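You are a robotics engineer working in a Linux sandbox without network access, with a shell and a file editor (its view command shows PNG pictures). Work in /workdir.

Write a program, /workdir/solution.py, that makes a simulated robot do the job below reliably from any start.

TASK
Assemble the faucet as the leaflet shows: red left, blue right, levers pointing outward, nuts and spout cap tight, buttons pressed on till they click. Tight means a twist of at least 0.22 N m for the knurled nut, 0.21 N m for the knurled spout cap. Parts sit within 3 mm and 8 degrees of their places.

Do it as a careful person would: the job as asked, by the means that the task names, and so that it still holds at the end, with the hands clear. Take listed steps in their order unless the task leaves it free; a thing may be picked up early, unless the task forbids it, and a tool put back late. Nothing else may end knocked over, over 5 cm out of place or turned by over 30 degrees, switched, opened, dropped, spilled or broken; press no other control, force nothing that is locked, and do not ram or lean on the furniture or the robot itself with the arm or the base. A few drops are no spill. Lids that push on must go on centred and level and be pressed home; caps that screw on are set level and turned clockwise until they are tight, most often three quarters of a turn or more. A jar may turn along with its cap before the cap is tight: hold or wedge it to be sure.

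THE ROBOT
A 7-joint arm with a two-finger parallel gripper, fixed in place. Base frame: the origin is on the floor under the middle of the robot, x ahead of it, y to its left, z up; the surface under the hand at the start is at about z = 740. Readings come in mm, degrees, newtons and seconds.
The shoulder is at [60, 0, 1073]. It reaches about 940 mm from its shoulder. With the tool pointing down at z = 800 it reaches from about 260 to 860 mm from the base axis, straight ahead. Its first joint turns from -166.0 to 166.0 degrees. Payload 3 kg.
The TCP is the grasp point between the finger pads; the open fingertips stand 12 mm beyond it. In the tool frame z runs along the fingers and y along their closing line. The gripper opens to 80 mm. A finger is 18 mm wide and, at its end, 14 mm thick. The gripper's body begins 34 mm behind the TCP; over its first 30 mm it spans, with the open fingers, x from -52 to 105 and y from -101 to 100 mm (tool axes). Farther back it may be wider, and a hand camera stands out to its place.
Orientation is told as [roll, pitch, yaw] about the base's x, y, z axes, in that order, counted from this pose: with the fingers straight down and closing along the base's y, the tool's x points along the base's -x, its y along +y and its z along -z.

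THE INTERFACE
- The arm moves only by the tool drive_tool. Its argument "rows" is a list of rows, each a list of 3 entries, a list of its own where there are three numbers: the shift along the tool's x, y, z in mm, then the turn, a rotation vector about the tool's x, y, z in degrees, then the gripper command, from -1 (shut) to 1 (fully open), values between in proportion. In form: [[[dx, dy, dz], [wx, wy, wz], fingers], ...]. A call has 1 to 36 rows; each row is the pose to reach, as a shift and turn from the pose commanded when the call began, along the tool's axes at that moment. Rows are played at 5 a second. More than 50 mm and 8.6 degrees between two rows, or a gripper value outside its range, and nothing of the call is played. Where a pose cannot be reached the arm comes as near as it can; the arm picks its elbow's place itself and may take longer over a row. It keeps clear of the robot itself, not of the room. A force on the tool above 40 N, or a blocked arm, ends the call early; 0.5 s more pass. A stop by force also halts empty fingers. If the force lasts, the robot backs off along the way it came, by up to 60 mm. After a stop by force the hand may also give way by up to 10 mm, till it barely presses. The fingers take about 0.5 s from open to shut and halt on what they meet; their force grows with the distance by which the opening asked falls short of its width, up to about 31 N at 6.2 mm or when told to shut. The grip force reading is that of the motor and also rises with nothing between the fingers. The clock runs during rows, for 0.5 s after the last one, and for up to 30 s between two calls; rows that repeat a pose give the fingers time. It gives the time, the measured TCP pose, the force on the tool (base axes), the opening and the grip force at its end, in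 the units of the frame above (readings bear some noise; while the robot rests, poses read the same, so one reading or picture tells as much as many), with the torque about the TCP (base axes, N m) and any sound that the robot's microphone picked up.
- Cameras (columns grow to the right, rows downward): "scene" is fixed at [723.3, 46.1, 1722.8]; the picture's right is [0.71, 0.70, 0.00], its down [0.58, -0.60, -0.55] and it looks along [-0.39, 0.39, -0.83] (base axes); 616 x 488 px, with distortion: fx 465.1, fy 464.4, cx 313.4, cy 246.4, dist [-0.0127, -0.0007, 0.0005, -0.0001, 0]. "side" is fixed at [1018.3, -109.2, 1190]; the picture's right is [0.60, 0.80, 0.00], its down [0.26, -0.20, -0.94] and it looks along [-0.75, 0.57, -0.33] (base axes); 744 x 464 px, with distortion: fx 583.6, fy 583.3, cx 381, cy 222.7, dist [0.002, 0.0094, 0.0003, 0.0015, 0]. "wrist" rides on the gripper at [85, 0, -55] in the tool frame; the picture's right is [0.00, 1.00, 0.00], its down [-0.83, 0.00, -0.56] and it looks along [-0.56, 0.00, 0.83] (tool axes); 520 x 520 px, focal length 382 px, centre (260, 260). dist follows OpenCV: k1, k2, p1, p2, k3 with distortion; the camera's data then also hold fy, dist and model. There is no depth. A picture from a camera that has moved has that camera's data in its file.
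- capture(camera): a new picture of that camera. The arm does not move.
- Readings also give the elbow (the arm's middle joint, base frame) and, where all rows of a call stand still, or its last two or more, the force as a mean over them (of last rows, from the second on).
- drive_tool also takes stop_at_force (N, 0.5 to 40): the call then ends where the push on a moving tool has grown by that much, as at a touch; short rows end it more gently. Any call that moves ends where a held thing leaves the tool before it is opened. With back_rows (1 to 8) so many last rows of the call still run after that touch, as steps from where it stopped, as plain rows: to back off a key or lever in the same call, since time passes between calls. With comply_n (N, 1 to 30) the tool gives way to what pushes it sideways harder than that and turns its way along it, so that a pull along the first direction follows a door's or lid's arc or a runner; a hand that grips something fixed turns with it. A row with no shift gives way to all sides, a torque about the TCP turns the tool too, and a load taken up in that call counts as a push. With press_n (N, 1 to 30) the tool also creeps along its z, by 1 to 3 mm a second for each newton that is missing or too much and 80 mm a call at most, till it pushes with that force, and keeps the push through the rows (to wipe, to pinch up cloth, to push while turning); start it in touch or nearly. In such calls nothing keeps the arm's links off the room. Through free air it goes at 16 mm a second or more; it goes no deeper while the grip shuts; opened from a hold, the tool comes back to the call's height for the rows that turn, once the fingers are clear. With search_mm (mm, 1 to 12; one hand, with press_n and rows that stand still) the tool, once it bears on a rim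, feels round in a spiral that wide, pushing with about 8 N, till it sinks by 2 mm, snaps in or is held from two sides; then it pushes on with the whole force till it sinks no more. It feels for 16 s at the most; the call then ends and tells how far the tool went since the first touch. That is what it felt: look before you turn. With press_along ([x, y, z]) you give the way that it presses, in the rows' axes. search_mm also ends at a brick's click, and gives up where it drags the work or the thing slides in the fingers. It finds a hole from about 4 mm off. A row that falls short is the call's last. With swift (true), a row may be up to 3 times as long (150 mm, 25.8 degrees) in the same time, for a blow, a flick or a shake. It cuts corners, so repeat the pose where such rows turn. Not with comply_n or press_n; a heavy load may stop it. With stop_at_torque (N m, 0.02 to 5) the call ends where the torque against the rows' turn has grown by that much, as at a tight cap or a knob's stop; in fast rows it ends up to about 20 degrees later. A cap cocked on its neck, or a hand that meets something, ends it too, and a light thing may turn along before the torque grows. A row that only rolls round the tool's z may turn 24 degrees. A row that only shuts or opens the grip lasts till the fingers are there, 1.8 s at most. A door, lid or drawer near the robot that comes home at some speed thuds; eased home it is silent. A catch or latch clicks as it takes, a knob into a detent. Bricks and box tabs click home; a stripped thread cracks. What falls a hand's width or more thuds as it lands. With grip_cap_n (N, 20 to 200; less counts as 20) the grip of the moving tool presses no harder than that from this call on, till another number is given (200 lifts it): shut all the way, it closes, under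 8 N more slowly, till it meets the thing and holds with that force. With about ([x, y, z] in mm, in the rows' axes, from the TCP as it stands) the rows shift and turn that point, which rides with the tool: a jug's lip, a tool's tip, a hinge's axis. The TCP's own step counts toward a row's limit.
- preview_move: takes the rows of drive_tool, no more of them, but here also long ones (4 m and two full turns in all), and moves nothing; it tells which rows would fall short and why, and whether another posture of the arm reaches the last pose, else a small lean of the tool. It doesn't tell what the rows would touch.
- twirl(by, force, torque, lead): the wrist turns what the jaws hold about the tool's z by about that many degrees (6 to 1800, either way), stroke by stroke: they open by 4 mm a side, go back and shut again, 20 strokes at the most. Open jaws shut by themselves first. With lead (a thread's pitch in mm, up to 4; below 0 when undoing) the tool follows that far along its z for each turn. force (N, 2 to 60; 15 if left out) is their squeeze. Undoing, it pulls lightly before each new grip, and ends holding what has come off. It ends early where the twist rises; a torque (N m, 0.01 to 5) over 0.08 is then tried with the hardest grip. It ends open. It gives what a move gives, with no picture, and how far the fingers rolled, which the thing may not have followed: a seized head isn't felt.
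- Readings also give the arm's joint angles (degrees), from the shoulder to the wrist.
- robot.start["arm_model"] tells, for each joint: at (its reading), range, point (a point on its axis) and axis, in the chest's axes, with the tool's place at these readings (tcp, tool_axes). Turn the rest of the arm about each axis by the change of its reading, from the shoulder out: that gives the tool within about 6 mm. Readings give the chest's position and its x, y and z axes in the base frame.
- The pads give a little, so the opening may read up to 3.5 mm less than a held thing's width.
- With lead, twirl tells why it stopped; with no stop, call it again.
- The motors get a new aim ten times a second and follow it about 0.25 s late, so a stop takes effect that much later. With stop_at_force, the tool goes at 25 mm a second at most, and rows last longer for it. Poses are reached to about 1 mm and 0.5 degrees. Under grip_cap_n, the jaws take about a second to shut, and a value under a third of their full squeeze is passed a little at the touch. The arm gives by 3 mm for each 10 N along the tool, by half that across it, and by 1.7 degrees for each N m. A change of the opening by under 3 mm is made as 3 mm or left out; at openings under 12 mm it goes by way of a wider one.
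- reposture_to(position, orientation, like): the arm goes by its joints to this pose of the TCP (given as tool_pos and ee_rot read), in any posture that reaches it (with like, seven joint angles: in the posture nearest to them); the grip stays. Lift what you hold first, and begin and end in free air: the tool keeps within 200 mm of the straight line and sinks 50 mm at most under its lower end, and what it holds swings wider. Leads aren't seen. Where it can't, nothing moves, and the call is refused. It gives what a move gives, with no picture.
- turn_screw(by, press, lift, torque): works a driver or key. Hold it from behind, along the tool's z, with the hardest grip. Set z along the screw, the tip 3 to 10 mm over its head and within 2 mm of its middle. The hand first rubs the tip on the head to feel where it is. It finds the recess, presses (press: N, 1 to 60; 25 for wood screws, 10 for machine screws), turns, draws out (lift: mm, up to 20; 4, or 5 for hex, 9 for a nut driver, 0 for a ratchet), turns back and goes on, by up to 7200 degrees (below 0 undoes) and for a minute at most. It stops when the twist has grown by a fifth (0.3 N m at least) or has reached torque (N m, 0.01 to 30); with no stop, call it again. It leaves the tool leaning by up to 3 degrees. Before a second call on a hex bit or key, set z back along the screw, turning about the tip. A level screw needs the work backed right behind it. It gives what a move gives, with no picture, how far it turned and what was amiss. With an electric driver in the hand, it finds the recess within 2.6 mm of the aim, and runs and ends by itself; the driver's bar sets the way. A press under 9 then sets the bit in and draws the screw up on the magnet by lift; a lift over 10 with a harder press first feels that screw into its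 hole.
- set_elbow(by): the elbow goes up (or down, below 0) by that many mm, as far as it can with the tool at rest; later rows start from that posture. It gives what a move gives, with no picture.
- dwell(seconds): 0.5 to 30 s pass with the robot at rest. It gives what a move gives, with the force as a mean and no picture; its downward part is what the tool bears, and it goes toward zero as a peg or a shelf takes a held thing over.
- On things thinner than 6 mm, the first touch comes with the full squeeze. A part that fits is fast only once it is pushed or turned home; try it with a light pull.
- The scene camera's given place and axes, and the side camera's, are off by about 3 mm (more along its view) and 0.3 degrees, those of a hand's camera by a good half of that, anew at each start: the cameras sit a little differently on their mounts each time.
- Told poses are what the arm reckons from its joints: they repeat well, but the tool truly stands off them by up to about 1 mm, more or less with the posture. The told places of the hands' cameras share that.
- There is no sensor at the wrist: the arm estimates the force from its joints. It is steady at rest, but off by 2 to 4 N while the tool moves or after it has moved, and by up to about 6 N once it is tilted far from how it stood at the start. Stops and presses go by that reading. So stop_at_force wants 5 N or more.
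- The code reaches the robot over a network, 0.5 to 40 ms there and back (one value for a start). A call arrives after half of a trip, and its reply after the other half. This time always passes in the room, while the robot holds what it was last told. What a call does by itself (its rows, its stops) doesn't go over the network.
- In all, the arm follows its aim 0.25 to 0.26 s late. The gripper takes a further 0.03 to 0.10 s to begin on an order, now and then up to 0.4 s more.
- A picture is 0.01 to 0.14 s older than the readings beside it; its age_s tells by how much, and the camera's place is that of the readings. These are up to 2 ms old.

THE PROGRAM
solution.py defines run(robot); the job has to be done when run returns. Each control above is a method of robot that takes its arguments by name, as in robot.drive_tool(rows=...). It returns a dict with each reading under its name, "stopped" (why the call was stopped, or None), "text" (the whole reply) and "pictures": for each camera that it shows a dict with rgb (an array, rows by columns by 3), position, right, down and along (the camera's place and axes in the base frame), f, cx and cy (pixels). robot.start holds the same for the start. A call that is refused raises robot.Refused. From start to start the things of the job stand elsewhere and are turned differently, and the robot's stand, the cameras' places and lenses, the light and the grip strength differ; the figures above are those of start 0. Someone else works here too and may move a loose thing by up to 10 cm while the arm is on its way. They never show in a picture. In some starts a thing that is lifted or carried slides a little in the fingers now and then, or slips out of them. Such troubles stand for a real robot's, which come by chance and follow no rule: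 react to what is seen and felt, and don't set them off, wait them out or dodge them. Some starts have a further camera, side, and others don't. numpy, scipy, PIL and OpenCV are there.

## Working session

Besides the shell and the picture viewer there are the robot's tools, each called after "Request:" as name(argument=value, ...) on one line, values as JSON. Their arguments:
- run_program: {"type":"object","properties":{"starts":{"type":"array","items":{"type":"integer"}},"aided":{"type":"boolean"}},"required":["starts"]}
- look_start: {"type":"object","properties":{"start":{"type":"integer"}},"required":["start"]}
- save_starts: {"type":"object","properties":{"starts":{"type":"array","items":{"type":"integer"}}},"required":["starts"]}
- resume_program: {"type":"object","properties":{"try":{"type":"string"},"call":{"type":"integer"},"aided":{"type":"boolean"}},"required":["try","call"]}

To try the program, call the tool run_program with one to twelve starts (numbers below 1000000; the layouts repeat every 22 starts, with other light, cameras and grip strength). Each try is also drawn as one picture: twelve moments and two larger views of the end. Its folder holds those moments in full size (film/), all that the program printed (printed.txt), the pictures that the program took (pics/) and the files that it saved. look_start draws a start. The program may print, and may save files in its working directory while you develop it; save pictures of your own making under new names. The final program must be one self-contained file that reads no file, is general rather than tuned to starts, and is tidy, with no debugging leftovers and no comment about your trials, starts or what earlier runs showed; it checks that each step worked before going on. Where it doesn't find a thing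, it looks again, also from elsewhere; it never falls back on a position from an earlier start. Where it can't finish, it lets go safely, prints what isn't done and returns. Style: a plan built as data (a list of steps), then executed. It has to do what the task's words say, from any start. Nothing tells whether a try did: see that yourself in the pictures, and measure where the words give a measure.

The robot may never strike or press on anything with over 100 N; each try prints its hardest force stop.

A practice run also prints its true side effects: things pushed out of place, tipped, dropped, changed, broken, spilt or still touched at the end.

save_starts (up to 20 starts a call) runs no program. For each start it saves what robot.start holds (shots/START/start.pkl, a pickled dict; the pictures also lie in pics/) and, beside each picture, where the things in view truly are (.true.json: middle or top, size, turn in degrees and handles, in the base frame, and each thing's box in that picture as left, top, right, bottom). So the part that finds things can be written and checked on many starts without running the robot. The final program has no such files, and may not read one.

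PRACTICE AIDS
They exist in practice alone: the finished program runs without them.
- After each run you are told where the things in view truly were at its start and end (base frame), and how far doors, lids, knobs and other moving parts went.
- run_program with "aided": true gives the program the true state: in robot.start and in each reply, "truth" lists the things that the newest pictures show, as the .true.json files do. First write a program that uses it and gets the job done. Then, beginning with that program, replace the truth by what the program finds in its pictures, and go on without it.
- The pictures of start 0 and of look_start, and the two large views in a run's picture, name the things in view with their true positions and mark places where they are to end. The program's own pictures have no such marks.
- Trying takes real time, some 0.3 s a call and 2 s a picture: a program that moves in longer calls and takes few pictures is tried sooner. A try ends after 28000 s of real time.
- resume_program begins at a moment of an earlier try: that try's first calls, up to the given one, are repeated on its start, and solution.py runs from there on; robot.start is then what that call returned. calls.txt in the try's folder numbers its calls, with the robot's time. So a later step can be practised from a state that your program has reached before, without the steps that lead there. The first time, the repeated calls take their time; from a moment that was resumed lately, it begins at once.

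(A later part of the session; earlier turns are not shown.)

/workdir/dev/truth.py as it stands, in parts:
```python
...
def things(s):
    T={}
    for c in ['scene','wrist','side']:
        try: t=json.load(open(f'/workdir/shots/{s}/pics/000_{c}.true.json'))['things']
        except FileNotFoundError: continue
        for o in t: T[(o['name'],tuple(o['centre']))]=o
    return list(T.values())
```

```bash
cd /workdir; cat src/e_match.py src/e_parts.py
```

```text
# ------------------------------------------------------------------------------------ matching

def image_normals(view, sketch):
    uv = view.project(sketch.points)
    return uv, unit(view.project(sketch.points + 0.2 * sketch.tangents) - uv)[:, ::-1] * [1, -1]


def marks_of(shape, pose, views, shifts=np.zeros((1, 3)), others=(), rough=False):
    """How well the views show the shape at each shift from the pose, from 0 to 1."""
    hits, seen = np.zeros((2, len(shifts)))
    painted = {}
    for view in views:
        step = max(shape.radius / 12, 2.0) if rough else max(2 * view.pixel_size(pose[:3, 3]), shape.radius / 50)
        sketch = shape.sketch(pose, view, step, others)
        if len(sketch.points) < 4:
            continue
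        across, down = image_normals(view, sketch)[1].T
        expected = np.column_stack([across * across - down * down, 2 * across * down])
        field = sample(view.rough_edges if rough else view.edges, view.project(sketch.points + shifts[:, None]))
        hits += (field[..., :2] * expected).sum((1, 2)) * sketch.weight
        seen += field[..., 2].sum(1) * sketch.weight
        for colour, spots in sketch.paints:
            if len(spots):
                found = sample(view.colours[colour], view.project(spots + shifts[:, None])).sum(1)
                painted[colour] = painted.get(colour, 0) + found
    marks = np.maximum(hits, 0) / np.maximum(seen, np.clip(0.6 * len(views), 0.6, 1.4))
    for found in painted.values():
        marks *= np.minimum(1.0, 0.15 + 1.7 * (found[:, 0] + 0.3) / (found[:, 1] + 0.6))
    return marks


def sweep(shape, poses, views, shifts, others=(), rough=True):
    """The best mark and pose among the poses, each tried at all shifts."""
    marks = np.array([marks_of(shape, pose, views, shifts, others, rough) for pose in poses])
    best, shift = np.unravel_index(marks.argmax(), marks.shape)
    return marks.max(), shifted(poses[best], shifts[shift])


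def by_mark(found):
    return found[0]


def level_shifts(half, step, heights=(0,)):
    return lattice(span(half, step), span(half, step), heights)


def yawed(pose, angles):
    return [turned(pose, angle * UP, pose[:3, 3]) for angle in angles]


def edge_planes(shape, pose, view, reach, others):
    """Model points, and for each the plane through the eye and the edge found near it.

    The normals are scaled so that distances from the planes come out in pixels."""
    sketch = shape.sketch(pose, view, max(2.5 * view.pixel_size(pose[:3, 3]), shape.radius / 80), others)
    if len(sketch.points) < 4:
        return np.zeros((0, 3)), np.zeros((0, 3)), np.zeros(0), np.zeros(0)
    uv, normals = image_normals(view, sketch)
    offsets = span(reach + 1, 0.5)
    profile = sample(view.smooth, uv[:, None] + offsets[:, None] * normals[:, None])
    slope = np.linalg.norm(profile[:, 2:] - profile[:, :-2], axis=-1) / (profile[:, 1:-1].mean(-1) + 60)
    before, middle, after = slope[:, :-2], slope[:, 1:-1], slope[:, 2:]
    peaks = (middle >= before) & (middle > after)
    merit = peaks * np.minimum(middle, 0.25) * np.exp(-(offsets[2:-2] / reach) ** 2)
    best = np.arange(len(uv)), merit.argmax(1)
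    bend = np.minimum(before - 2 * middle + after, -1e-6)
    misses = offsets[2:-2][best[1]] + 0.25 * ((before - after) / bend)[best] * peaks[best]
    weights = np.clip((middle * peaks)[best] / 0.1 - 0.3, 0, 1) * view.shows(sketch.points)
    moved = [view.project(sketch.points + 0.1 * axis) - uv for axis in np.eye(3)]
    gradients = np.column_stack([10 * (shift * normals).sum(1) for shift in moved])
    return sketch.points, gradients, misses, weights


def twist_rows(points, gradients, pose):
    """Change of each miss with a shift and a turn (degrees) in the axes of the pose."""
    turning = np.radians(np.cross(points - pose[:3, 3], gradients))
    return np.hstack([gradients @ pose[:3, :3], turning @ pose[:3, :3]])


def robust_step(rows, misses, weights, doubt, so_far, reach):
    """One least-squares step that leaves stray edges out and keeps near the first guess."""
    scaled = rows * doubt
    step = np.zeros(len(doubt))
    for _ in range(6):
        trust = weights / (1 + ((misses - scaled @ step) / (0.3 * reach)) ** 2) ** 2
        step = np.linalg.solve(scaled.T @ (trust[:, None] * scaled) + np.eye(len(doubt)),
                               scaled.T @ (trust * misses) - so_far / np.maximum(doubt, 1e-9))
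    return step * doubt


def fit(shape, pose, views, doubt, others=(), pivot=None, reaches=(3, 2.5, 2, 1.5, 1.5)):
    """Draws a pose onto the edges. doubt: its spread along and about the axes of the pivot."""
    pivot = pose if pivot is None else pivot
    held = inverse(pivot) @ pose
    so_far = np.zeros(6)
    for reach in reaches if views else ():
        found = [edge_planes(shape, pivot @ held, view, reach, others) for view in views]
        points, gradients, misses, weights = map(np.concatenate, zip(*found))
        step = robust_step(twist_rows(points, gradients, pivot), misses, weights,
                           np.array(doubt, float), so_far, reach)
        pivot, so_far = nudged(pivot, step), so_far + step
    return pivot @ held


def fit_deck_and_mount(deck, mount, views):
    """The deck's pose and the camera's place on the hand, from views of the deck from all round."""
    doubt = np.array([10, 10, 5, 0.1, 0.1, 3, 3, 3, 3, 0.4, 0.4, 0.4])
    so_far = np.zeros(12)
    for reach in (8, 6, 4, 3, 2, 1.5, 1.5):
        found = []
        for view in views:
            points, gradients, misses, weights = edge_planes(DECK, deck, view, reach, ())
            rows = np.hstack([twist_rows(points, gradients, deck), -twist_rows(points, gradients, view.pose)])
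            found.append((rows, misses, weights))
        step = robust_step(*map(np.concatenate, zip(*found)), doubt, so_far, reach)
        deck, mount, so_far = nudged(deck, step[:6]), nudged(mount, step[6:]), so_far + step
        for view in views:
            view.pose = view.tool @ mount
    return deck, mount
# ------------------------------------------------------------------------------- finding things

COUNTS = {"nut": 2, "ring": 3, "bell": 2, "red cartridge": 1, "blue cartridge": 1, "red button": 1,
          "blue button": 1, "spout": 1, "lever": 2, "cap": 1, "tray": 1, "rod": 1}

# A way for a thing to rest: its poses about the spot where its round core is sought, that core,
# the yaws to try, and the spread of its pose along and about its own axes.
Stance = namedtuple("Stance", "kind poses core yaws doubt")
LEVEL, UPRIGHT, LOOSE = (3, 3, 0.3, 0, 0, 0), (3, 3, 0.3, 0, 0, 6), (3, 3, 3, 4, 4, 4)


def cartridge_stances(colour):
    kind = f"{colour} cartridge"
    standing = Shape(SHAPES[kind].solids[:2], [circle(10, 30), circle(3, 80)])
    body = Shape([lathed([(9, 3), (12, 10), (9, 17)], colour)])
    lying = [frame((-15, 0, 10), pitch=90) @ frame(yaw=roll) for roll in (60, 90, 120)]
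    return [Stance(kind, [frame(), frame(6 * UP)], standing, range(0, 180, 10), (3, 3, 1, 0.5, 0.5, 8)),
            Stance(kind, lying, body, range(0, 360, 6), (1, 3, 3, 4, 1, 20))]


STANCES = [
    *[Stance(kind, [frame()], SHAPES[kind], [0], LEVEL)
      for kind in ("ring", "nut", "bell", "cap", "red button", "blue button")],
    Stance("lever", [frame()], Shape([LEVER_HUB], [circle(12.15, 18)]), range(0, 360, 4), UPRIGHT),
    *cartridge_stances("red"), *cartridge_stances("blue"),
    Stance("spout", [frame(top * UP, pitch=pitch) @ frame(-46 * UP) for top, pitch in ((50.5, 18.5), (52, 2))],
           Shape([lathed([(18.5, 49), (17.1, 51)])], [circle(16.8, 51), circle(8.2, 51)]), range(0, 360, 4), LOOSE),
    Stance("tray", [frame((25.5, -65, 0)), frame((-29.5, -65, 0))], Shape([lathed([(10.5, 18.4), (10.5, 18.5)])]),
           range(0, 360, 3), (3, 3, 0, 0, 0, 2)),
    Stance("rod", [frame(6 * UP)], Shape([lathed([(4.5, 75), (7, 80), (7, 89), (4.5, 94)])], [circle(4.5, 94)]),
           [0], (2, 2, 0.5, 1.5, 1.5, 0)),
]
CELL = 36.0
FAINT, CLEAR = 0.3, 0.45


def views_of(point, views, most=4):
    """The views that show the point, the steepest first."""
    showing = [view for view in views if view.shows(point + lattice([-10, 10], [-10, 10], [0])).sum() >= 3]
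    return sorted(showing, key=lambda view: unit(point - view.eye)[2])[:most]


def busy_cells(middles, views):
    """Those of the cells where something stands out from the wood, each with its views."""
    cells = []
    for middle in middles:
        near = views_of(middle, views, 3)
        around = middle + level_shifts(CELL / 2, 9, (10, 45))
        if near and np.median([sample(view.busy, view.project(around)).max() for view in near]) > 0.06:
            cells.append((middle, near))
    return cells


def core_peaks(stance, cells, taken):
    """The best spot for the stance's core in each cell, best first, away from what is known."""
    peaks = []
    for middle, views in cells:
        shifts = level_shifts(CELL / 2, 2.0)
        shifts = shifts[gaps_to(taken, middle + shifts + stance.core.middle, 5.0) > 3]
        if len(shifts):
            peaks.append(sweep(stance.core, [frame(middle)], views, shifts))
    kept = []
    for mark, pose in sorted(peaks, key=by_mark, reverse=True):
        if mark > 0.1 and all(np.linalg.norm(pose[:3, 3] - other[:3, 3]) > 15 for other in kept):
            kept.append(pose)
    return kept


def settle_stance(stance, spot, views, others):
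    """The mark and the thing, if its core is at about this spot."""
    shape = SHAPES[stance.kind]
    views = views_of(spot[:3, 3] + stance.core.middle, views)
    poses = [spot @ frame(yaw=yaw) @ pose for yaw in stance.yaws for pose in stance.poses]
    _, pose = sweep(shape, poses, views[:2] if len(poses) > 50 else views, level_shifts(4.5, 1.5))
    thing = Thing(stance.kind, fit(shape, pose, views, stance.doubt, others), stance)
    return marks_of(shape, thing.pose, views, others=others)[0], thing


def overlap(first, second):
    def pokes(one, other):
        middles = carry(inverse(other.pose) @ one.pose, [solid.middle for solid in one.shape.solids])
        return any((solid.distance(middles) < 0).any() for solid in other.shape.solids)

    return pokes(first, second) or pokes(second, first)


def search(kind, wanted, cells, views, known):
    """Up to so many things of a kind that the views show in the cells, besides the known ones."""
    taken = [thing for thing in known if thing.kind != "tray"]
    found = []

    def best(least):
        chosen = []
        for mark, thing in sorted(found, key=by_mark, reverse=True):
            if mark >= least and not any(overlap(thing, other) for other in chosen + taken):
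                chosen.append(thing)
        return chosen[:wanted]

    for stance in STANCES:
        if stance.kind == kind and len(best(CLEAR)) < wanted:
            for tries, spot in enumerate(core_peaks(stance, cells, taken)[:wanted + 7]):
                found.append(settle_stance(stance, spot, views, known))
                if len(best(CLEAR)) == wanted and (tries > wanted or len(stance.yaws) > 1):
                    break
    return best(FAINT)
```

```bash
cd /workdir; cat src/f_room.py src/g_move.py src/h_survey.py
```

```text
# ---------------------------------------------------------------------------------------- room

class Thing:
    def __init__(self, kind, pose, stance=None):
        self.kind, self.shape, self.stance = kind, SHAPES[kind], stance
        self.seated = False
        self.put(pose)

    def put(self, pose):
        """Also works out the room that it takes: its solids, drawn down to the table."""
        self.pose = pose
        self.middle = carry(pose, self.shape.middle)
        self.columns = []
        for solid in self.shape.solids:
            corners = carry(pose, solid.corners)
            self.columns.append(Solid(np.vstack([corners, corners * [1, 1, 0] + (TABLE_Z - 5) * UP])))


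def gaps_to(things, points, far=25.0):
    """Distance from each point to the nearest of the things, up to far."""
    flat = points.reshape(-1, 3)
    gaps = np.full(len(flat), far)

    def within(chosen, low, high):
        for axis in (2, 0, 1):
            values = flat[chosen, axis]
            chosen = chosen[(values > low[axis] - far) & (values < high[axis] + far)]
        return chosen

    for thing in things:
        near = within(np.arange(len(flat)), np.min([column.low for column in thing.columns], 0),
                      np.max([column.high for column in thing.columns], 0))
        for column in thing.columns if len(near) else ():
            nearer = within(near, column.low, column.high)
            for chunk in np.array_split(nearer, len(nearer) // 20000 + 1) if len(nearer) else ():
                gaps[chunk] = np.minimum(gaps[chunk], column.distance(flat[chunk]))
    return gaps.reshape(points.shape[:-1])


def deck_guesses(view):
    """Poses of the deck, best first, that put one of its brass fittings on a brass patch."""
    middles, areas = view.blobs("brass", 5)
    spots = view.on_plane(middles[np.argsort(-areas)], TABLE_Z + DECK_HEIGHT + 13) - 13 * UP
    guesses = []
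    for spot in spots[abs(np.hypot(*spots[:, :2].T) - 600) < 300][:12]:
        poses = [frame(spot, bearing(spot) - 90 + angle) for angle in span(60, 3)]
        shifts = lattice(span(112, 4), span(16, 4), [0])
        guesses.append(max((sweep(DECK_FROM_AFAR, [pose], [view], shifts @ pose[:3, :3].T) for pose in poses),
                           key=by_mark))
    return sorted(guesses, key=by_mark, reverse=True)


def find_leaflet(deck, views):
    shifts = lattice(span(250, 5), span(140, 5), [0]) @ deck[:3, :3].T
    _, pose = sweep(LEAFLET, yawed(deck @ frame((0, 220, -DECK_HEIGHT)), span(24, 2)), views, shifts)
    pose = fit(LEAFLET, pose, views, [5, 5, 0, 0, 0, 2])
    return marks_of(LEAFLET, pose, views)[0], pose
# ---------------------------------------------------------------------------- moving and looking

class Mover:
    """Takes the hand, and what it holds, from place to place without touching what is known."""

    def __init__(self, robot):
        self.arm = Arm(robot)
        self.deck = self.leaflet = self.tray = None
        self.parts = []
        self.held = self.grasp = None

    def things(self, but=None):
        known = (self.deck, self.leaflet, self.tray, *self.parts)
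        return [thing for thing in known if thing not in (None, but, self.held)]

    def clearance(self, poses, opening, but=None, loaded=False):
        points = hand_points(poses, opening)
        if loaded:
            load = carry(inverse(self.grasp), self.held.shape.corners[::3])
            points = np.concatenate([points, [carry(pose, load) for pose in poses]], 1)
        links = gaps_to(self.things(but), self.arm.link_balls(poses), 80.0) - 55
        return np.minimum(gaps_to(self.things(but), points).min(1), links.min(1))

    def route(self, start, goal, twist):
        """Poses from start to goal, turning the way that the last joint, now at twist, allows."""
        shoulder = self.arm.shoulder
        first, last = tool_angles(start), tool_angles(goal)
        swing = wrap(bearing(goal[:3, 3] - shoulder) - bearing(start[:3, 3] - shoulder))
        last[0] = wrap(last[0], first[0] + swing + twist - posture_for(shoulder, goal[None]).twist[0])
        count = int(max(np.linalg.norm(goal[:3, 3] - start[:3, 3]) / 30, np.abs(last - first).max() / 6)) + 2
        routes = []
        for ease in (0.0, 0.4, 0.8):
            route = []
            for share in np.linspace(0, 1, count):
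                origin = start[:3, 3] + share * (goal[:3, 3] - start[:3, 3])
                angles = first + share * (last - first)
                pull = ease * np.sin(np.pi * share)
                outward = (origin - shoulder) * [1, 1, 0]
                route.append(tool_frame(origin + pull * (540 * unit(outward) - outward),
                                        angles[0], *(1 - pull) * angles[1:]))
            routes.append(np.array(route))
        return min(routes, key=lambda poses: max(self.arm.strain(poses).max(), 0.5))

    def travel(self, goal):
        """Up as far as needed, across, and down to the goal."""
        arm = self.arm
        route = self.route(arm.pose, goal, arm.reading["joint angles"][6])
        for floor in np.arange(route[:, 2, 3].min(), 1200, 12):
            route[:, 2, 3] = np.maximum(route[:, 2, 3], floor)
            if self.clearance(route, arm.opening, loaded=self.held is not None).min() >= 14:
                break
        stop = arm.follow([route[0], *route, route[-1], goal], step=35 if self.held else 45)
        if stop == FELL_SHORT:
            stop = arm.follow([shifted(arm.pose, max(route[-1, 2, 3] - arm.pose[2, 3], 0) * UP)])
            stop = arm.reposture(route[-1]) or arm.follow([goal])
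        if stop:
            raise Trouble(f"the arm was stopped on its way: {stop}")

    def viewpoint(self, target, distance, slants=(0, 12, 24, 36), liked=0.0, yaws=span(179, 15), but=None):
        """The easiest pose from which the wrist camera has the target in the middle of its picture."""
        choices = lattice(yaws, slants)
        poses = np.array([tool_frame((0, 0, 0), yaw, CAMERA_SLANT - slant) for yaw, slant in choices])
        cameras = poses @ self.arm.mount
        eyes = target - distance * cameras[:, :3, 2]
        poses[:, :3, 3] = eyes - cameras[:, :3, 3]
        strain = self.arm.strain(poses)
        twist = posture_for(self.arm.shoulder, poses).twist - self.arm.reading["joint angles"][6]
        cost = 3 * strain + abs(choices[:, 1] - liked) / 15 + abs(twist) / 120
        for index in np.argsort(cost):
            around = target + lattice([-12, 12], [-12, 12], [0])
            hidden = any(thing.shape.hides(thing.pose, eyes[index], around).any() for thing in self.things(but))
            if strain[index] < 0.8 and not hidden and self.clearance(poses[index][None], 80.0)[0] >= 18:
                return poses[index]
        return None

    def look(self, target, distance, **wishes):
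        """A list of one view of the target, or of none where the hand cannot get a sight of it."""
        for farther in (0, 50, 120):
            pose = self.viewpoint(target, distance + farther, **wishes)
            if pose is not None:
                self.travel(pose)
                return [self.arm.photograph()]
        return []
class Surveyor(Mover):
    """Finds the deck, what stands round it, and the parts."""

    def __init__(self, robot):
        super().__init__(robot)
        self.overview = []

    def find_deck(self):
        """From the fixed cameras if it can; else it swings the arm and looks again with all."""
        arm = self.arm
        pictures = arm.robot.start["pictures"]
        views = [View(pictures["scene"])]
        heading = bearing(arm.pose[:3, 3])
        for swing in (-40, 40, -80, 80, 0):
            for view in views:
                for mark, guess in deck_guesses(view)[:2]:
                    if mark > 0.4 and self.confirm_deck(guess):
                        return
            azimuth = np.clip(heading + swing, -130, 130)
            self.travel(tool_frame(480 * towards(azimuth) + 1150 * UP, azimuth))
            views = [arm.photograph(), arm.fixed_view()]
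        raise Trouble("the deck was not found")

    def confirm_deck(self, guess):
        views = self.look(guess[:3, 3], 400)
        mark, pose = sweep(DECK, yawed(guess, span(4, 1)), views, level_shifts(30, 1.5))
        if mark < 0.3:
            return False
        self.deck = Thing("deck", fit(DECK, pose, views, [3, 3, 0, 0, 0, 1]))
        self.overview = views
        return True

    def find_leaflet(self):
        for attempt in range(3):
            views = [self.arm.fixed_view()]
            mark, pose = find_leaflet(self.deck.pose, views)
            if mark < 0.35:
                views = self.look(carry(self.deck.pose, [100 * (attempt - 1), 220, 0]), 480, liked=20)
                mark, pose = find_leaflet(self.deck.pose, views)
            if mark >= 0.35:
                self.leaflet = Thing("leaflet", pose)
                return

    def calibrate(self):
        """Looks at the deck from all round, near and far, to place both it and the wrist camera."""
        deck, views = self.deck.pose, list(self.overview)
        for turn, x, distance, slant in ((-90, -102, 180, 34), (-90, 0, 300, 0), (0, 102, 180, 34), (0, -102, 190, 5),
                                         (90, -102, 180, 34), (90, 102, 190, 5), (180, 102, 180, 34),
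                                         (180, 0, 300, 10)):
            views += self.look(carry(deck, [x, -10, 13]), distance, slants=(slant, 20), liked=slant,
                               yaws=bearing(deck[:3, 3]) + turn + span(30, 10), but=self.deck)
        deck, self.arm.mount = fit_deck_and_mount(deck, self.arm.mount, views)
        self.deck.put(frame(deck[:3, 3], bearing(deck[:3, 0])))
        if marks_of(DECK, self.deck.pose, views)[0] < 0.5:
            raise Trouble("the pictures of the deck do not agree")

    def survey(self):
        spots = [(x, -150) for x in span(450, 180)] + [(x, 130) for x in span(450, 150)[::-1]]
        spots = [(x, -150) for x in np.arange(-450, 451, 180)] + [(x, 130) for x in np.arange(450, -451, -180)]
        for x, y in spots:
            self.overview += self.look(carry(self.deck.pose, [x, y, -DECK_HEIGHT]), 400)
```

```bash
cd /workdir; cat dev/build.py dev/env.py dev/tail.py dev/x_survey.py dev/t_detect.py dev/truth.py
```

```text
import glob,sys
parts=[open(f).read().strip('\n') for f in sorted(glob.glob('/workdir/src/*.py'))]
for f in sys.argv[1:]: parts.append(open(f'/workdir/dev/{f}.py').read().strip('\n'))
open('/workdir/solution.py','w').write('\n\n\n'.join(parts)+'\n')
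import glob,sys,pickle,json,time
sys.path.insert(0,'/workdir/tmp');sys.path.insert(0,'/workdir/dev')
from mont import mont
def source():
    parts=[open(f).read().strip('\n') for f in sorted(glob.glob('/workdir/src/*.py'))]
    return '\n\n\n'.join(parts)+'\n'
open('/workdir/tmp/whole.py','w').write(source())
exec(compile(source(),'/workdir/tmp/whole.py','exec'))
np.set_printoptions(suppress=True,precision=2,linewidth=200)
def oldview(run,name,mount):
    p=pickle.load(open(f'/workdir/runs/{run}_start0/{name}.pkl','rb'))
    T=np.eye(4);T[:3,:3]=p['R'];T[:3,3]=p['tool_pos']
    return View(p,T,mount,p.get('opening',80))
def overlay(view,items,centre=None,half=70,size=350,others=()):
    uv0=view.project(centre) if centre is not None else np.array([260,260.])
    s=size/(2*half)
    M=np.array([[s,0,size/2-s*uv0[0]],[0,s,size/2-s*uv0[1]]])
    im=cv2.warpAffine((255*(view.rgb[...,::-1]/255.)**0.75).astype(np.uint8),M,(size,size),flags=cv2.INTER_CUBIC)
    for shape,pose in items:
        sk=shape.sketch(pose,view,7*view.pixel_size(pose[:3,3])/s,others)
        for u in view.project(sk.points)@M[:,:2].T+M[:,2]:
            if abs(u).max()<5000: cv2.circle(im,(int(u[0]*16),int(u[1]*16)),12,(0,255,0),-1,cv2.LINE_AA,4)
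    return im
def angles(p): return Rotation.from_matrix(p[:3,:3]).as_euler('ZYX',degrees=True)
class Run:
    def __init__(s,name):
        s.dir=sorted(glob.glob(f'/workdir/runs/{name}'))[-1]
        s.L=pickle.load(open(s.dir+'/log.pkl','rb'));s.calls=s.L['calls'];s.cache={}
        s.state=s.L.get('state');s.mount=s.state['mount'] if s.state else CAMERA_MOUNT
        s.start=int(s.dir.split('start')[-1])
    def view(s,k,mount=None):
        i,tool,op=s.L['views'][k];p=dict(s.calls[i][2]['pic']);p['rgb']=cv2.imdecode(p['rgb'],1)
        v=View(p,tool,s.mount if mount is None else mount,op);v.index=i;v.truth=s.calls[i][2].get('truth');return v
    def at(s,call):
        ks=[k for k,v in enumerate(s.L['views']) if v[0]<call];return s.view(ks[-1])
    def thing(s,kind): return [t[1] for t in s.state['things'] if t[0]==kind][0]
def bgr(v): return v.rgb[...,::-1].copy()
def rpose(e): r,p,y=e['ee_rot'];return tool_frame(e['tool_pos'],y,p,r)
# ======================= development harness =======================
import pickle as _pickle, time as _time, traceback as _tb
np.set_printoptions(suppress=True, precision=2, linewidth=200)
LOG = {"calls": [], "views": [], "notes": []}
def _slim(r): return {k: v for k, v in r.items() if k not in ("pictures",)}
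class _Proxy:
    def __init__(s, r): s._r = r; s.start = r.start; s.Refused = r.Refused; LOG["start"] = _slim(r.start)
    def __getattr__(s, n):
        f = getattr(s._r, n)
        def g(**kw):
            t = _time.time()
            r = f(**kw); e = _slim(r); e["real"] = _time.time() - t
            for cam, p in (r.get("pictures") or {}).items():
                e["pic"] = dict(p, rgb=cv2.imencode(".png", np.asarray(p["rgb"]))[1], cam=cam)
            LOG["calls"].append((n, kw, e))
            if r.get("stopped") or r.get("heard"):
                print(f"   [{len(LOG['calls'])}] {n}: {str(r.get('stopped'))[:70]} heard={r.get('heard')} pos={r.get('tool_pos')} F={r.get('force')} op={r.get('opening')}")
            return r
        return g
_photo = Arm.photograph
def _photograph(self):
    v = _photo(self); v.index = len(LOG["calls"]) - 1
    LOG["views"].append((v.index, v.tool, v.opening)); return v
Arm.photograph = _photograph
def note(*a):
    print(f"[{len(LOG['calls'])}]", *a)
def _state(job):
    return dict(mount=job.arm.mount, things=[(t.kind, t.pose, t.seated) for t in (job.deck, job.leaflet, job.tray, *job.parts) if t])
def _wrap(body):
    def run(robot):
        t = _time.time()
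        try: body(_Proxy(robot))
        except Exception: print(_tb.format_exc())
        finally:
            _pickle.dump(LOG, open("log.pkl", "wb"))
            print("real", round(_time.time() - t), "cpu", round(_time.process_time()), "calls", len(LOG["calls"]), "pics", len(LOG["views"]))
    return run
def body(robot):
    j = Surveyor(robot)
    j.find_deck(); j.find_leaflet(); LOG["rough"] = _state(j); n0 = len(LOG["views"])
    j.calibrate(); LOG["calib"] = len(LOG["views"])
    note(j.deck.pose[:3, 3], bearing(j.deck.pose[:3, 0]), difference(CAMERA_MOUNT, j.arm.mount))
    j.survey(); LOG["state"] = _state(j); LOG["survey"] = len(LOG["views"])
    LOG["preview"] = _slim(robot.preview_move(rows=[[[0, 0, 50], [0, 0, 0], 1], [[0, 0, 1500], [0, 0, 0], 1]]))
run = _wrap(body)
exec(open('/workdir/dev/env.py').read())
from truth import things as truths
N={'base ring':'ring','knurled nut':'nut','bell cover':'bell','lever handle':'lever','knurled spout cap':'cap','lift rod':'rod'}
_ss=settle_stance;tried=[]
def settle_stance(*a):
    r=_ss(*a);tried.append(r);return r
for name in sys.argv[1:]:
    r=Run(name);t=time.time()
    deck=Thing('deck',r.thing('deck'));leaf=Thing('leaflet',r.thing('leaflet'))
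    vs=[r.view(k) for k in [0]+list(range(r.L['calib'],r.L['survey']))]
    blind=[v.without([carry(deck.pose,DECK_TOP),carry(leaf.pose,LEAFLET.corners)]) for v in vs]
    cells=busy_cells(carry(deck.pose,lattice(span(620,CELL),span(330,CELL),[-72])),blind)
    T=truths(r.start%22);known=[deck,leaf];out=[]
    for kind,n in COUNTS.items():
        tried.clear();f=search(kind,n,cells,vs,known);known+=f;o=[]
        for th in f:
            m=[a for a,b in tried if b is th][0]
            ds=[np.linalg.norm(np.array(q['centre'])-th.middle) for q in T if N.get(q['name'],q['name'])==kind]
            o.append(f"{m:.2f}/{min(ds) if ds else 0:.0f}")
        rest=[a for a,b in tried if not any(overlap(b,x) for x in f)]
        out.append(f"{kind[:1]+kind[-3:] if ' ' in kind else kind} {' '.join(o)}{' MISSING' if len(f)<n else ''} ({max(rest,default=0):.2f})")
    print(name,len(cells),round(time.time()-t),'s:',' | '.join(out),flush=True)
    pickle.dump([(k.kind,k.pose) for k in known],open(r.dir+'/found.pkl','wb'))
import json,pickle,numpy as np
def things(s):
    T={}
    for c in ['scene','wrist','side']:
        try: t=json.load(open(f'/workdir/shots/{s}/pics/000_{c}.true.json'))['things']
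        except FileNotFoundError: continue
        for o in t: T[(o['name'],tuple(o['centre']))]=o
    return list(T.values())
```

```bash
cd /workdir; ls runs; ls runs/012_start46; ls tmp | head -80; ls runs/010* 2>/dev/null | head -30; cat dev/lib0.py | head -80
```

```text
003_start12
004_start0
005_start0
006_start0
007_start0
008_start0
009_start0
010_start0
011_start1
011_start5
012_start46
012_start47
012_start50
012_start54
012_start56
012_start57
012_start60
012_start61
calls.txt
film
film.png
found.pkl
log.pkl
pics
printed.txt
solution.py
a.png
b.png
c.png
corr0.npy
deckfind.py
lay.py
lay2.py
mont.py
mount0.npy
o1
o2
t.py
t2.py
whole.py
calls.txt
film
film.png
pics
printed.txt
solution.py
sp0.pkl
sp0.png
sp1.pkl
sp1.png
sp2.pkl
sp2.png
sp3.pkl
sp3.png
sp3s.pkl
sp3s.png
sp4.pkl
sp4.png
spa.pkl
spa.png
import numpy as np, cv2, pickle, time
from scipy.spatial.transform import Rotation as Rot
R0=np.diag([-1.,1.,-1.])
def ori(yaw,pitch=0,roll=0): return Rot.from_euler('xyz',[roll,pitch,yaw],degrees=True).as_matrix()@R0
def rpy(R): return Rot.from_matrix(R@R0.T).as_euler('xyz',degrees=True)
class Arm:
    def __init__(s,robot):
        s.r=robot; s.last=robot.start; s.g=1.0; s.n=0
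    @property
    def p(s): return np.array(s.last['tool_pos'],float)
    @property
    def R(s):
        a=s.last['ee_rot']; return ori(a[2],a[1],a[0])
    def take(s,res,show=False):
        s.last=res
        if show or res['stopped']: print(res['text'].replace('\n',' | '))
        return res
    def go(s,p=None,R=None,g=None,step=40,turn=8,show=False,hold=1,**kw):
        p=s.p if p is None else np.array(p,float); R=s.R if R is None else R
        if g is not None: s.g=g
        while True:
            d=s.R.T@(p-s.p); w=Rot.from_matrix(s.R.T@R).as_rotvec(degrees=True)
            n=max(1,int(np.ceil(np.linalg.norm(d)/step)),int(np.ceil(np.linalg.norm(w)/turn)))
            m=min(n,34)
            rows=[[(d*k/n).tolist(),(w*k/n).tolist(),s.g] for k in range(1,m+1)]
            rows+=[rows[-1]]*hold
            res=s.take(s.r.drive_tool(rows=rows,**kw),show)
            if m==n or res['stopped']: return res
    def snap(s,name,cam='wrist'):
        res=s.r.capture(camera=cam)
        pic=dict(res['pictures'][cam]); pic['tool_pos']=s.p; pic['R']=s.R; pic['truth']=res.get('truth'); pic['opening']=s.last['opening']
        pickle.dump(pic,open(f'{name}.pkl','wb'))
        cv2.imwrite(f'{name}.png',pic['rgb'][...,::-1])
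        return pic
    def view(s,target,dist,yaw,elev):
        """camera looks at target from dist, heading yaw, looking down by elev"""
        R=ori(yaw,(elev-55.8))
        along=R@np.array([-0.5624,0,0.8268])
        cam=np.array(target)-dist*along
        return cam-R@np.array([85,0,-55.]),R
def brief(tag,r):
    x={k:v for k,v in r.items() if k not in('text','pictures','truth','stopped','clock','tool_pos','ee_rot','force','torque','opening','grip_force','joint angles','elbow','chest position','chest axes','mean force',"joints allow a turn about the tool's z of")}
    x={k:v for k,v in x.items() if not k.startswith("stopped")};print(tag,r["clock"],r["tool_pos"],r["ee_rot"],"F",r["force"],"T",r["torque"],"op",r["opening"],r["grip_force"],(r["stopped"] or "")[:70],x or "")
class Arm2(Arm):
    def take(s,res,show=False):
        s.last=res
        if show or res['stopped']: brief(show,res)
        return res
    def exact(s,p,R=None,**kw):
        R=s.R if R is None else R
        s.go(p,R,hold=2,**kw)
        for i in range(3):
            if np.linalg.norm(s.p-p)<0.3 and np.degrees(Rot.from_matrix(s.R.T@R).magnitude())<0.2: break
            s.go(p,R,hold=1)
    def grip(s,w,show=False,**kw):
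        s.g=max(-1,min(1,w/40-1));return s.take(s.r.drive_tool(rows=[[[0,0,0],[0,0,0],s.g]]*3,**kw),show)
    def down(s,d,f=8,show='down',step=3):
        n=max(1,int(np.ceil(abs(d)/step)));v=s.R.T@[0,0,-d]
        return s.take(s.r.drive_tool(rows=[[(v*k/n).tolist(),[0,0,0],s.g] for k in range(1,n+1)],stop_at_force=f),show)
    def pick(s,x,y,z,yaw,w,H=960):
        s.go([s.p[0],s.p[1],H]);s.go([x,y,H],ori(yaw),g=min(1,w/40-1));s.exact([x,y,z+25],ori(yaw));s.exact([x,y,z],ori(yaw));s.grip(0,'grip');s.go([x,y,H],show='lifted')
    def truth(s,name,near,cam='scene'):
        t=s.r.capture(camera=cam)['truth']
        t=t['things'] if isinstance(t,dict) else t
        t=[o for o in t if name in o['name']]
        t.sort(key=lambda o:np.linalg.norm(np.array(o['centre'][:2])-near[:2]))
        print('   truth',[(o['name'],o['centre'],o['yaw'],o['tilt'],o['foot_top_z']) for o in t[:1]])
def spin(a,C,ang,step=4,dz=0,show='spin',**kw):
    n=int(np.ceil(abs(ang)/step));rows=[]
    for k in range(1,n+1):
        Q=Rot.from_euler('z',ang*k/n,degrees=True).as_matrix()
        p=C+Q@(a.p-C)+[0,0,dz*k/n]
        rows.append([(a.R.T@(p-a.p)).tolist(),(a.R.T@[0,0,ang*k/n]).tolist(),a.g])
    return a.take(a.r.drive_tool(rows=rows,**kw),show)
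```

View /workdir/start0/pics/000_scene.png

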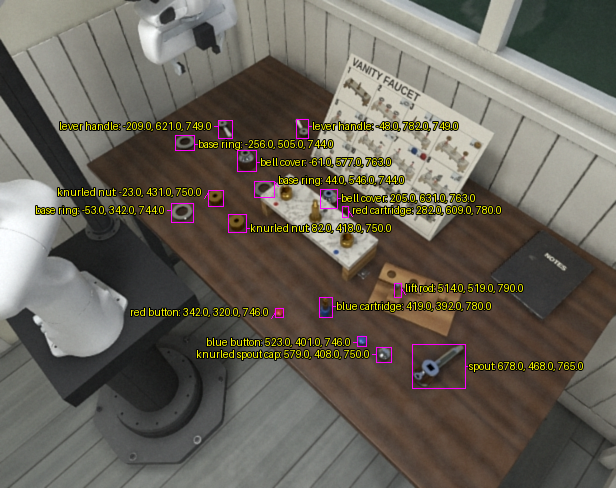

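```bash
cd /workdir; sed -n '/^def run/,$p' runs/010_start0/solution.py; cat runs/010_start0/printed.txt | cut -c1-260 | tail -40; python3 - <<'E'
import sys;sys.path.insert(0,'dev')
from truth import things
for o in things(0): print({k:v for k,v in o.items() if k!='box'})
E
```

```text
def run(robot):
    a=Arm2(robot);a.g=0
    C=np.array([250.2,534.9,812]);Lv=C+[-102,0,0];Rv=C+[102,0,0]
    F=Rot.from_euler('ZYX',[78.27,18.55,0],degrees=True).as_matrix();O=np.array([671.66,437.95,790.21])
    G=np.array([31,0,-11.])
    R=F@R0;P=O+F@G
    a.go([P[0],P[1],960],R,g=0);a.exact(P+F[:,2]*40,R);a.snap('spa');a.exact(P,R);a.grip(0,'grip');a.snap('sp0');a.go(P+[0,0,200]);a.snap('sp1');a.truth('spout',P)
    a.go([C[0],C[1],1000],ori(170));R=ori(-90);F=R@R0
    a.go([C[0],C[1],1000],R,show='hover')
    T=C+[0,0,55]+F@G
    a.exact(T+[0,0,65],R,show='exact');a.snap('sp2');a.truth('spout',C);a.down(70);a.snap('sp3');a.snap('sp3s','side');a.truth('spout',C);a.grip(35);a.go(a.p+[0,0,70]);a.snap('sp4');a.truth('spout',C)
    a.go([250,450,1000],ori(170));a.go([250,450,1000],ori(90))
    rng=np.random.default_rng(0)
    # accuracy with the commanded pose tracked
    cp,cR=a.p,a.R
    def to(p,R,n,hold,tag):
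        nonlocal cp,cR
        d=cR.T@(p-cp);w=Rot.from_matrix(cR.T@R).as_rotvec(degrees=True)
        rows=[[(d*k/n).tolist(),(w*k/n).tolist(),0] for k in range(1,n+1)];rows+=[rows[-1]]*hold
        a.take(robot.drive_tool(rows=rows));cp,cR=p,R
        print(tag,(a.p-p).round(1),Rot.from_matrix(a.R@R.T).as_rotvec(degrees=True).round(1),a.last['force'])
    for k in range(4):
        p=np.array([250,500,1000.])+rng.uniform(-80,80,3)*[1,1,0.3];R=ori(rng.uniform(60,120))
        to(p,R,9,0,'big');to(p,R,1,3,' wait');e=a.p-p
        to(p-e,R,1,1,' corr %s'%e.round(1));print('   left',(a.p-p).round(1))
        for j in range(1,4): to(p-e-[0,0,8*j],R,3,0,'  down');print('   left',(a.p-p).round(1))
big [ 0.3 -0.1  0.4] [ 0.1 -0.3 -0.2] [-0.5, 0.8, 0.3]
 wait [ 0.1 -0.2  0.5] [ 0.1 -0.3  0. ] [-0.5, 0.7, 0.6]
 corr [ 0.1 -0.2  0.5] [ 0.2 -0.3  1.1] [ 0.1 -0.3  0. ] [-0.4, 0.6, 0.8]
   left [ 0.1 -0.2  0.5]
  down [ 0.4 -0.4  0.7] [ 0.1 -0.3  0. ] [0.5, 1.1, 1.6]
   left [ 0.3 -0.3 -7.9]
  down [ 0.2 -0.4  0.3] [ 0.1 -0.3  0. ] [0.2, 1.0, 1.8]
   left [  0.1  -0.3 -16.3]
  down [ 0.2 -0.   0.9] [ 0.1 -0.3 -0.1] [-0.5, 0.3, 2.1]
   left [  0.1   0.1 -23.7]
big [-0.8 -0.2  0.5] [-0.4 -0.3 -0.1] [-0.3, 1.0, -0.2]
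 wait [-0.5 -0.5  0.3] [-0.3 -0.3 -0.3] [-0.4, 1.0, -0.2]
 corr [-0.5 -0.5  0.3] [-0.4 -0.6  0.6] [-0.3 -0.3 -0.3] [-0.6, 1.1, 0.0]
   left [ 0.1 -0.   0.3]
  down [-0.1  0.   0.7] [-0.3 -0.3 -0.3] [-0.3, 1.4, 1.4]
   left [ 0.4  0.6 -7.6]
  down [-0.4 -0.3  0.3] [-0.4 -0.3 -0.3] [0.0, 1.6, 1.4]
   left [  0.1   0.3 -16. ]
  down [-0.3 -0.3  0.6] [-0.3 -0.3 -0.3] [-0.4, 1.2, 1.0]
   left [  0.2   0.3 -23.7]
big [-0.3 -0.7  0.4] [-0.2 -0.1 -0.1] [0.0, 0.3, -0.8]
 wait [-0.3 -0.4  0.2] [-0.2 -0.1  0. ] [0.4, 0.3, -0.7]
 corr [-0.3 -0.4  0.2] [-0.6 -0.8  0.5] [-0.2 -0.1  0. ] [0.2, 0.5, -0.5]
   left [-0.3 -0.4  0.2]
  down [-0.6 -0.5  0.1] [-0.2 -0.1  0. ] [-0.6, 0.5, 0.9]
   left [-0.3 -0.1 -8.2]
  down [-0.1 -0.5 -0.1] [-0.2 -0.1  0. ] [-0.6, -0.4, 0.6]
   left [  0.2  -0.1 -16.4]
  down [-0.2 -0.3 -0.1] [-0.2 -0.1  0. ] [-0.2, -0.5, 0.8]
   left [  0.1   0.1 -24.4]
big [-0.2 -0.7  0.9] [ 0.2 -0.2 -0.2] [-0.8, 1.8, 0.2]
 wait [-0.2 -0.4  0.9] [ 0.  -0.2 -0.2] [-0.9, 1.9, -0.2]
 corr [-0.2 -0.4  0.9] [-0.6 -0.6  1. ] [ 0.  -0.2 -0.2] [-1.0, 1.5, 0.5]
   left [-0.4 -0.3  0.1]
  down [-0.5 -0.4  0.8] [ 0.  -0.2 -0.2] [-0.8, 0.4, 1.3]
   left [-0.3 -0.1 -8.1]
  down [-0.2 -0.   1. ] [ 0.  -0.2 -0.2] [-0.8, -0.5, 0.7]
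   left [  0.    0.3 -15.9]
  down [-0.8 -0.   0.1] [ 0.1 -0.1 -0.2] [-0.9, -0.1, 1.8]
   left [ -0.6   0.3 -24.8]
{'name': 'base ring', 'centre': [44.0, 546.0, 744.0], 'size': [54.0, 54.0, 9.0], 'yaw': -155.0, 'tilt': 0, 'foot_top_z': [740.0, 749.0]}
{'name': 'base ring', 'centre': [-256.0, 505.0, 744.0], 'size': [54.0, 54.0, 9.0], 'yaw': -137.0, 'tilt': 0, 'foot_top_z': [740.0, 749.0]}
{'name': 'base ring', 'centre': [-53.0, 342.0, 744.0], 'size': [54.0, 54.0, 9.0], 'yaw': 155.0, 'tilt': 0, 'foot_top_z': [740.0, 749.0]}
{'name': 'red cartridge', 'centre': [282.0, 609.0, 780.0], 'size': [20.0, 30.0, 80.0], 'yaw': 83.0, 'tilt': 0, 'foot_top_z': [740.0, 820.0]}
{'name': 'bell cover', 'centre': [205.0, 631.0, 763.0], 'size': [49.0, 49.0, 47.0], 'yaw': 21.0, 'tilt': 0, 'foot_top_z': [740.0, 787.0]}
{'name': 'lever handle', 'centre': [-48.0, 782.0, 749.0], 'size': [72.0, 27.0, 18.0], 'yaw': 156.0, 'tilt': 0, 'foot_top_z': [740.0, 758.0]}
{'name': 'blue cartridge', 'centre': [419.0, 392.0, 780.0], 'size': [20.0, 30.0, 80.0], 'yaw': 164.0, 'tilt': 0, 'foot_top_z': [740.0, 820.0]}
{'name': 'bell cover', 'centre': [-61.0, 577.0, 763.0], 'size': [49.0, 49.0, 47.0], 'yaw': -72.0, 'tilt': 0, 'foot_top_z': [740.0, 787.0]}
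{'name': 'lever handle', 'centre': [-209.0, 621.0, 749.0], 'size': [72.0, 27.0, 18.0], 'yaw': -16.0, 'tilt': 0, 'foot_top_z': [740.0, 758.0]}
{'name': 'spout', 'centre': [678.0, 468.0, 765.0], 'size': [41.0, 159.0, 64.0], 'yaw': 168.0, 'tilt': 19, 'foot_top_z': [709.0, 821.0]}
{'name': 'lift rod', 'centre': [514.0, 519.0, 790.0], 'size': [14.0, 14.0, 88.0], 'yaw': 19.0, 'tilt': 2, 'foot_top_z': [746.0, 834.0]}
{'name': 'knurled nut', 'centre': [82.0, 418.0, 750.0], 'size': [41.0, 41.0, 20.0], 'yaw': -52.0, 'tilt': 0, 'foot_top_z': [740.0, 760.0]}
{'name': 'red button', 'centre': [342.0, 320.0, 746.0], 'size': [19.0, 19.0, 12.0], 'yaw': -151.0, 'tilt': 0, 'foot_top_z': [740.0, 752.0]}
{'name': 'knurled nut', 'centre': [-23.0, 431.0, 750.0], 'size': [41.0, 41.0, 20.0], 'yaw': -47.0, 'tilt': 0, 'foot_top_z': [740.0, 760.0]}
{'name': 'blue button', 'centre': [523.0, 401.0, 746.0], 'size': [19.0, 19.0, 12.0], 'yaw': 30.0, 'tilt': 0, 'foot_top_z': [740.0, 752.0]}
{'name': 'knurled spout cap', 'centre': [579.0, 408.0, 750.0], 'size': [30.0, 30.0, 20.0], 'yaw': 14.0, 'tilt': 0, 'foot_top_z': [740.0, 760.0]}
```

View /workdir/runs/010_start0/film.png

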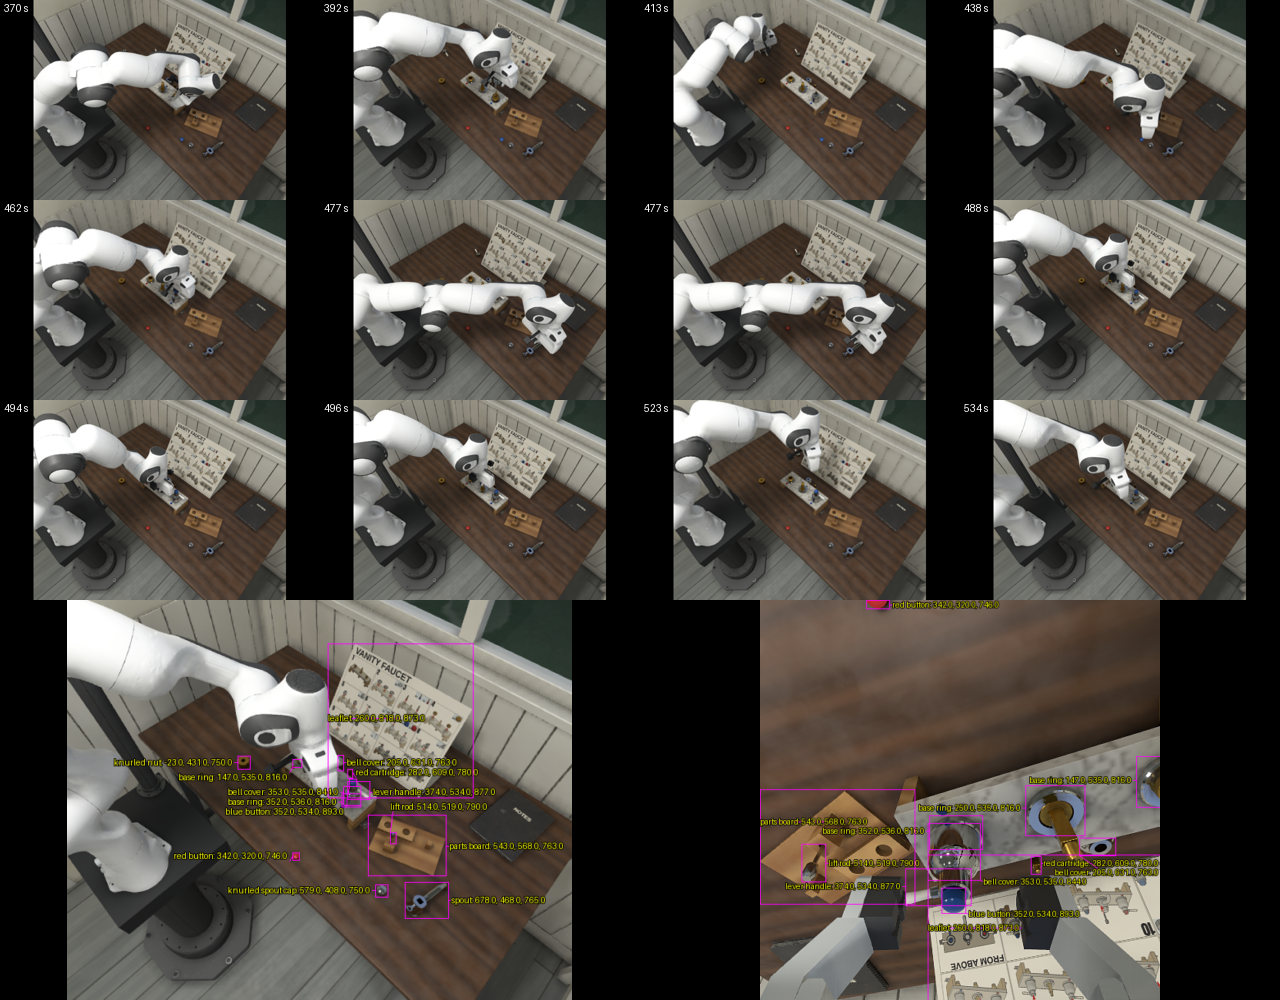

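```bash
cd /workdir; head -20 runs/010_start0/printed.txt | cut -c1-260; cat tmp/mont.py; python3 - <<'E'
import cv2,numpy as np
ims=[cv2.imread(f'/workdir/runs/010_start0/{n}.png') for n in ('spa','sp0','sp1')]
cv2.imwrite('/workdir/tmp/a.png',np.hstack(ims))
E
```

```text
grip 476.6 [658.9, 463.2, 847.9] [-0.4, 17.7, 78.9] F [0.2, 0.6, -0.2] T [-0.03, 0.0, 0.0] op 0.0 24.1  
   truth [('spout', [678.0, 468.0, 765.0], 168.0, 19, [709.0, 821.0])]
hover 484.2 [251.0, 534.6, 1000.1] [0.0, 0.1, -89.9] F [-0.3, 0.7, -0.8] T [-0.04, -0.02, -0.09] op 0.0 24.3  
exact 485.7 [249.4, 503.6, 921.3] [0.0, 0.1, -90.0] F [0.9, 1.4, 0.7] T [-0.07, 0.03, -0.03] op 0.0 23.9  
   truth [('knurled spout cap', [579.0, 408.0, 750.0], 14.0, 0, [740.0, 760.0])]
down 493.8 [250.5, 503.4, 851.0] [0.0, -0.4, -90.0] F [0.5, 1.1, 0.7] T [-0.18, 0.02, 0.03] op 0.0 24.2  
   truth [('knurled spout cap', [579.0, 408.0, 750.0], 14.0, 0, [740.0, 760.0])]
   truth [('knurled spout cap', [579.0, 408.0, 750.0], 14.0, 0, [740.0, 760.0])]
big [ 0.3 -0.1  0.4] [ 0.1 -0.3 -0.2] [-0.5, 0.8, 0.3]
 wait [ 0.1 -0.2  0.5] [ 0.1 -0.3  0. ] [-0.5, 0.7, 0.6]
 corr [ 0.1 -0.2  0.5] [ 0.2 -0.3  1.1] [ 0.1 -0.3  0. ] [-0.4, 0.6, 0.8]
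   left [ 0.1 -0.2  0.5]
  down [ 0.4 -0.4  0.7] [ 0.1 -0.3  0. ] [0.5, 1.1, 1.6]
   left [ 0.3 -0.3 -7.9]
  down [ 0.2 -0.4  0.3] [ 0.1 -0.3  0. ] [0.2, 1.0, 1.8]
   left [  0.1  -0.3 -16.3]
  down [ 0.2 -0.   0.9] [ 0.1 -0.3 -0.1] [-0.5, 0.3, 2.1]
   left [  0.1   0.1 -23.7]
big [-0.8 -0.2  0.5] [-0.4 -0.3 -0.1] [-0.3, 1.0, -0.2]
 wait [-0.5 -0.5  0.3] [-0.3 -0.3 -0.3] [-0.4, 1.0, -0.2]
import cv2,sys,numpy as np
def mont(files,out,cols=3,scale=1.0):
    ims=[cv2.imread(f) if isinstance(f,str) else f for f in files]
    ims=[cv2.resize(i,None,fx=scale,fy=scale,interpolation=cv2.INTER_CUBIC if scale>1 else cv2.INTER_AREA) for i in ims]
    h=max(i.shape[0] for i in ims);w=max(i.shape[1] for i in ims)
    rows=(len(ims)+cols-1)//cols
    M=np.zeros((rows*h,cols*w,3),np.uint8)
    for k,i in enumerate(ims):
        M[k//cols*h:k//cols*h+i.shape[0],k%cols*w:k%cols*w+i.shape[1]]=i
    cv2.imwrite(out,M)
if __name__=='__main__':
    mont(sys.argv[4:],sys.argv[1],int(sys.argv[2]),float(sys.argv[3]))
```

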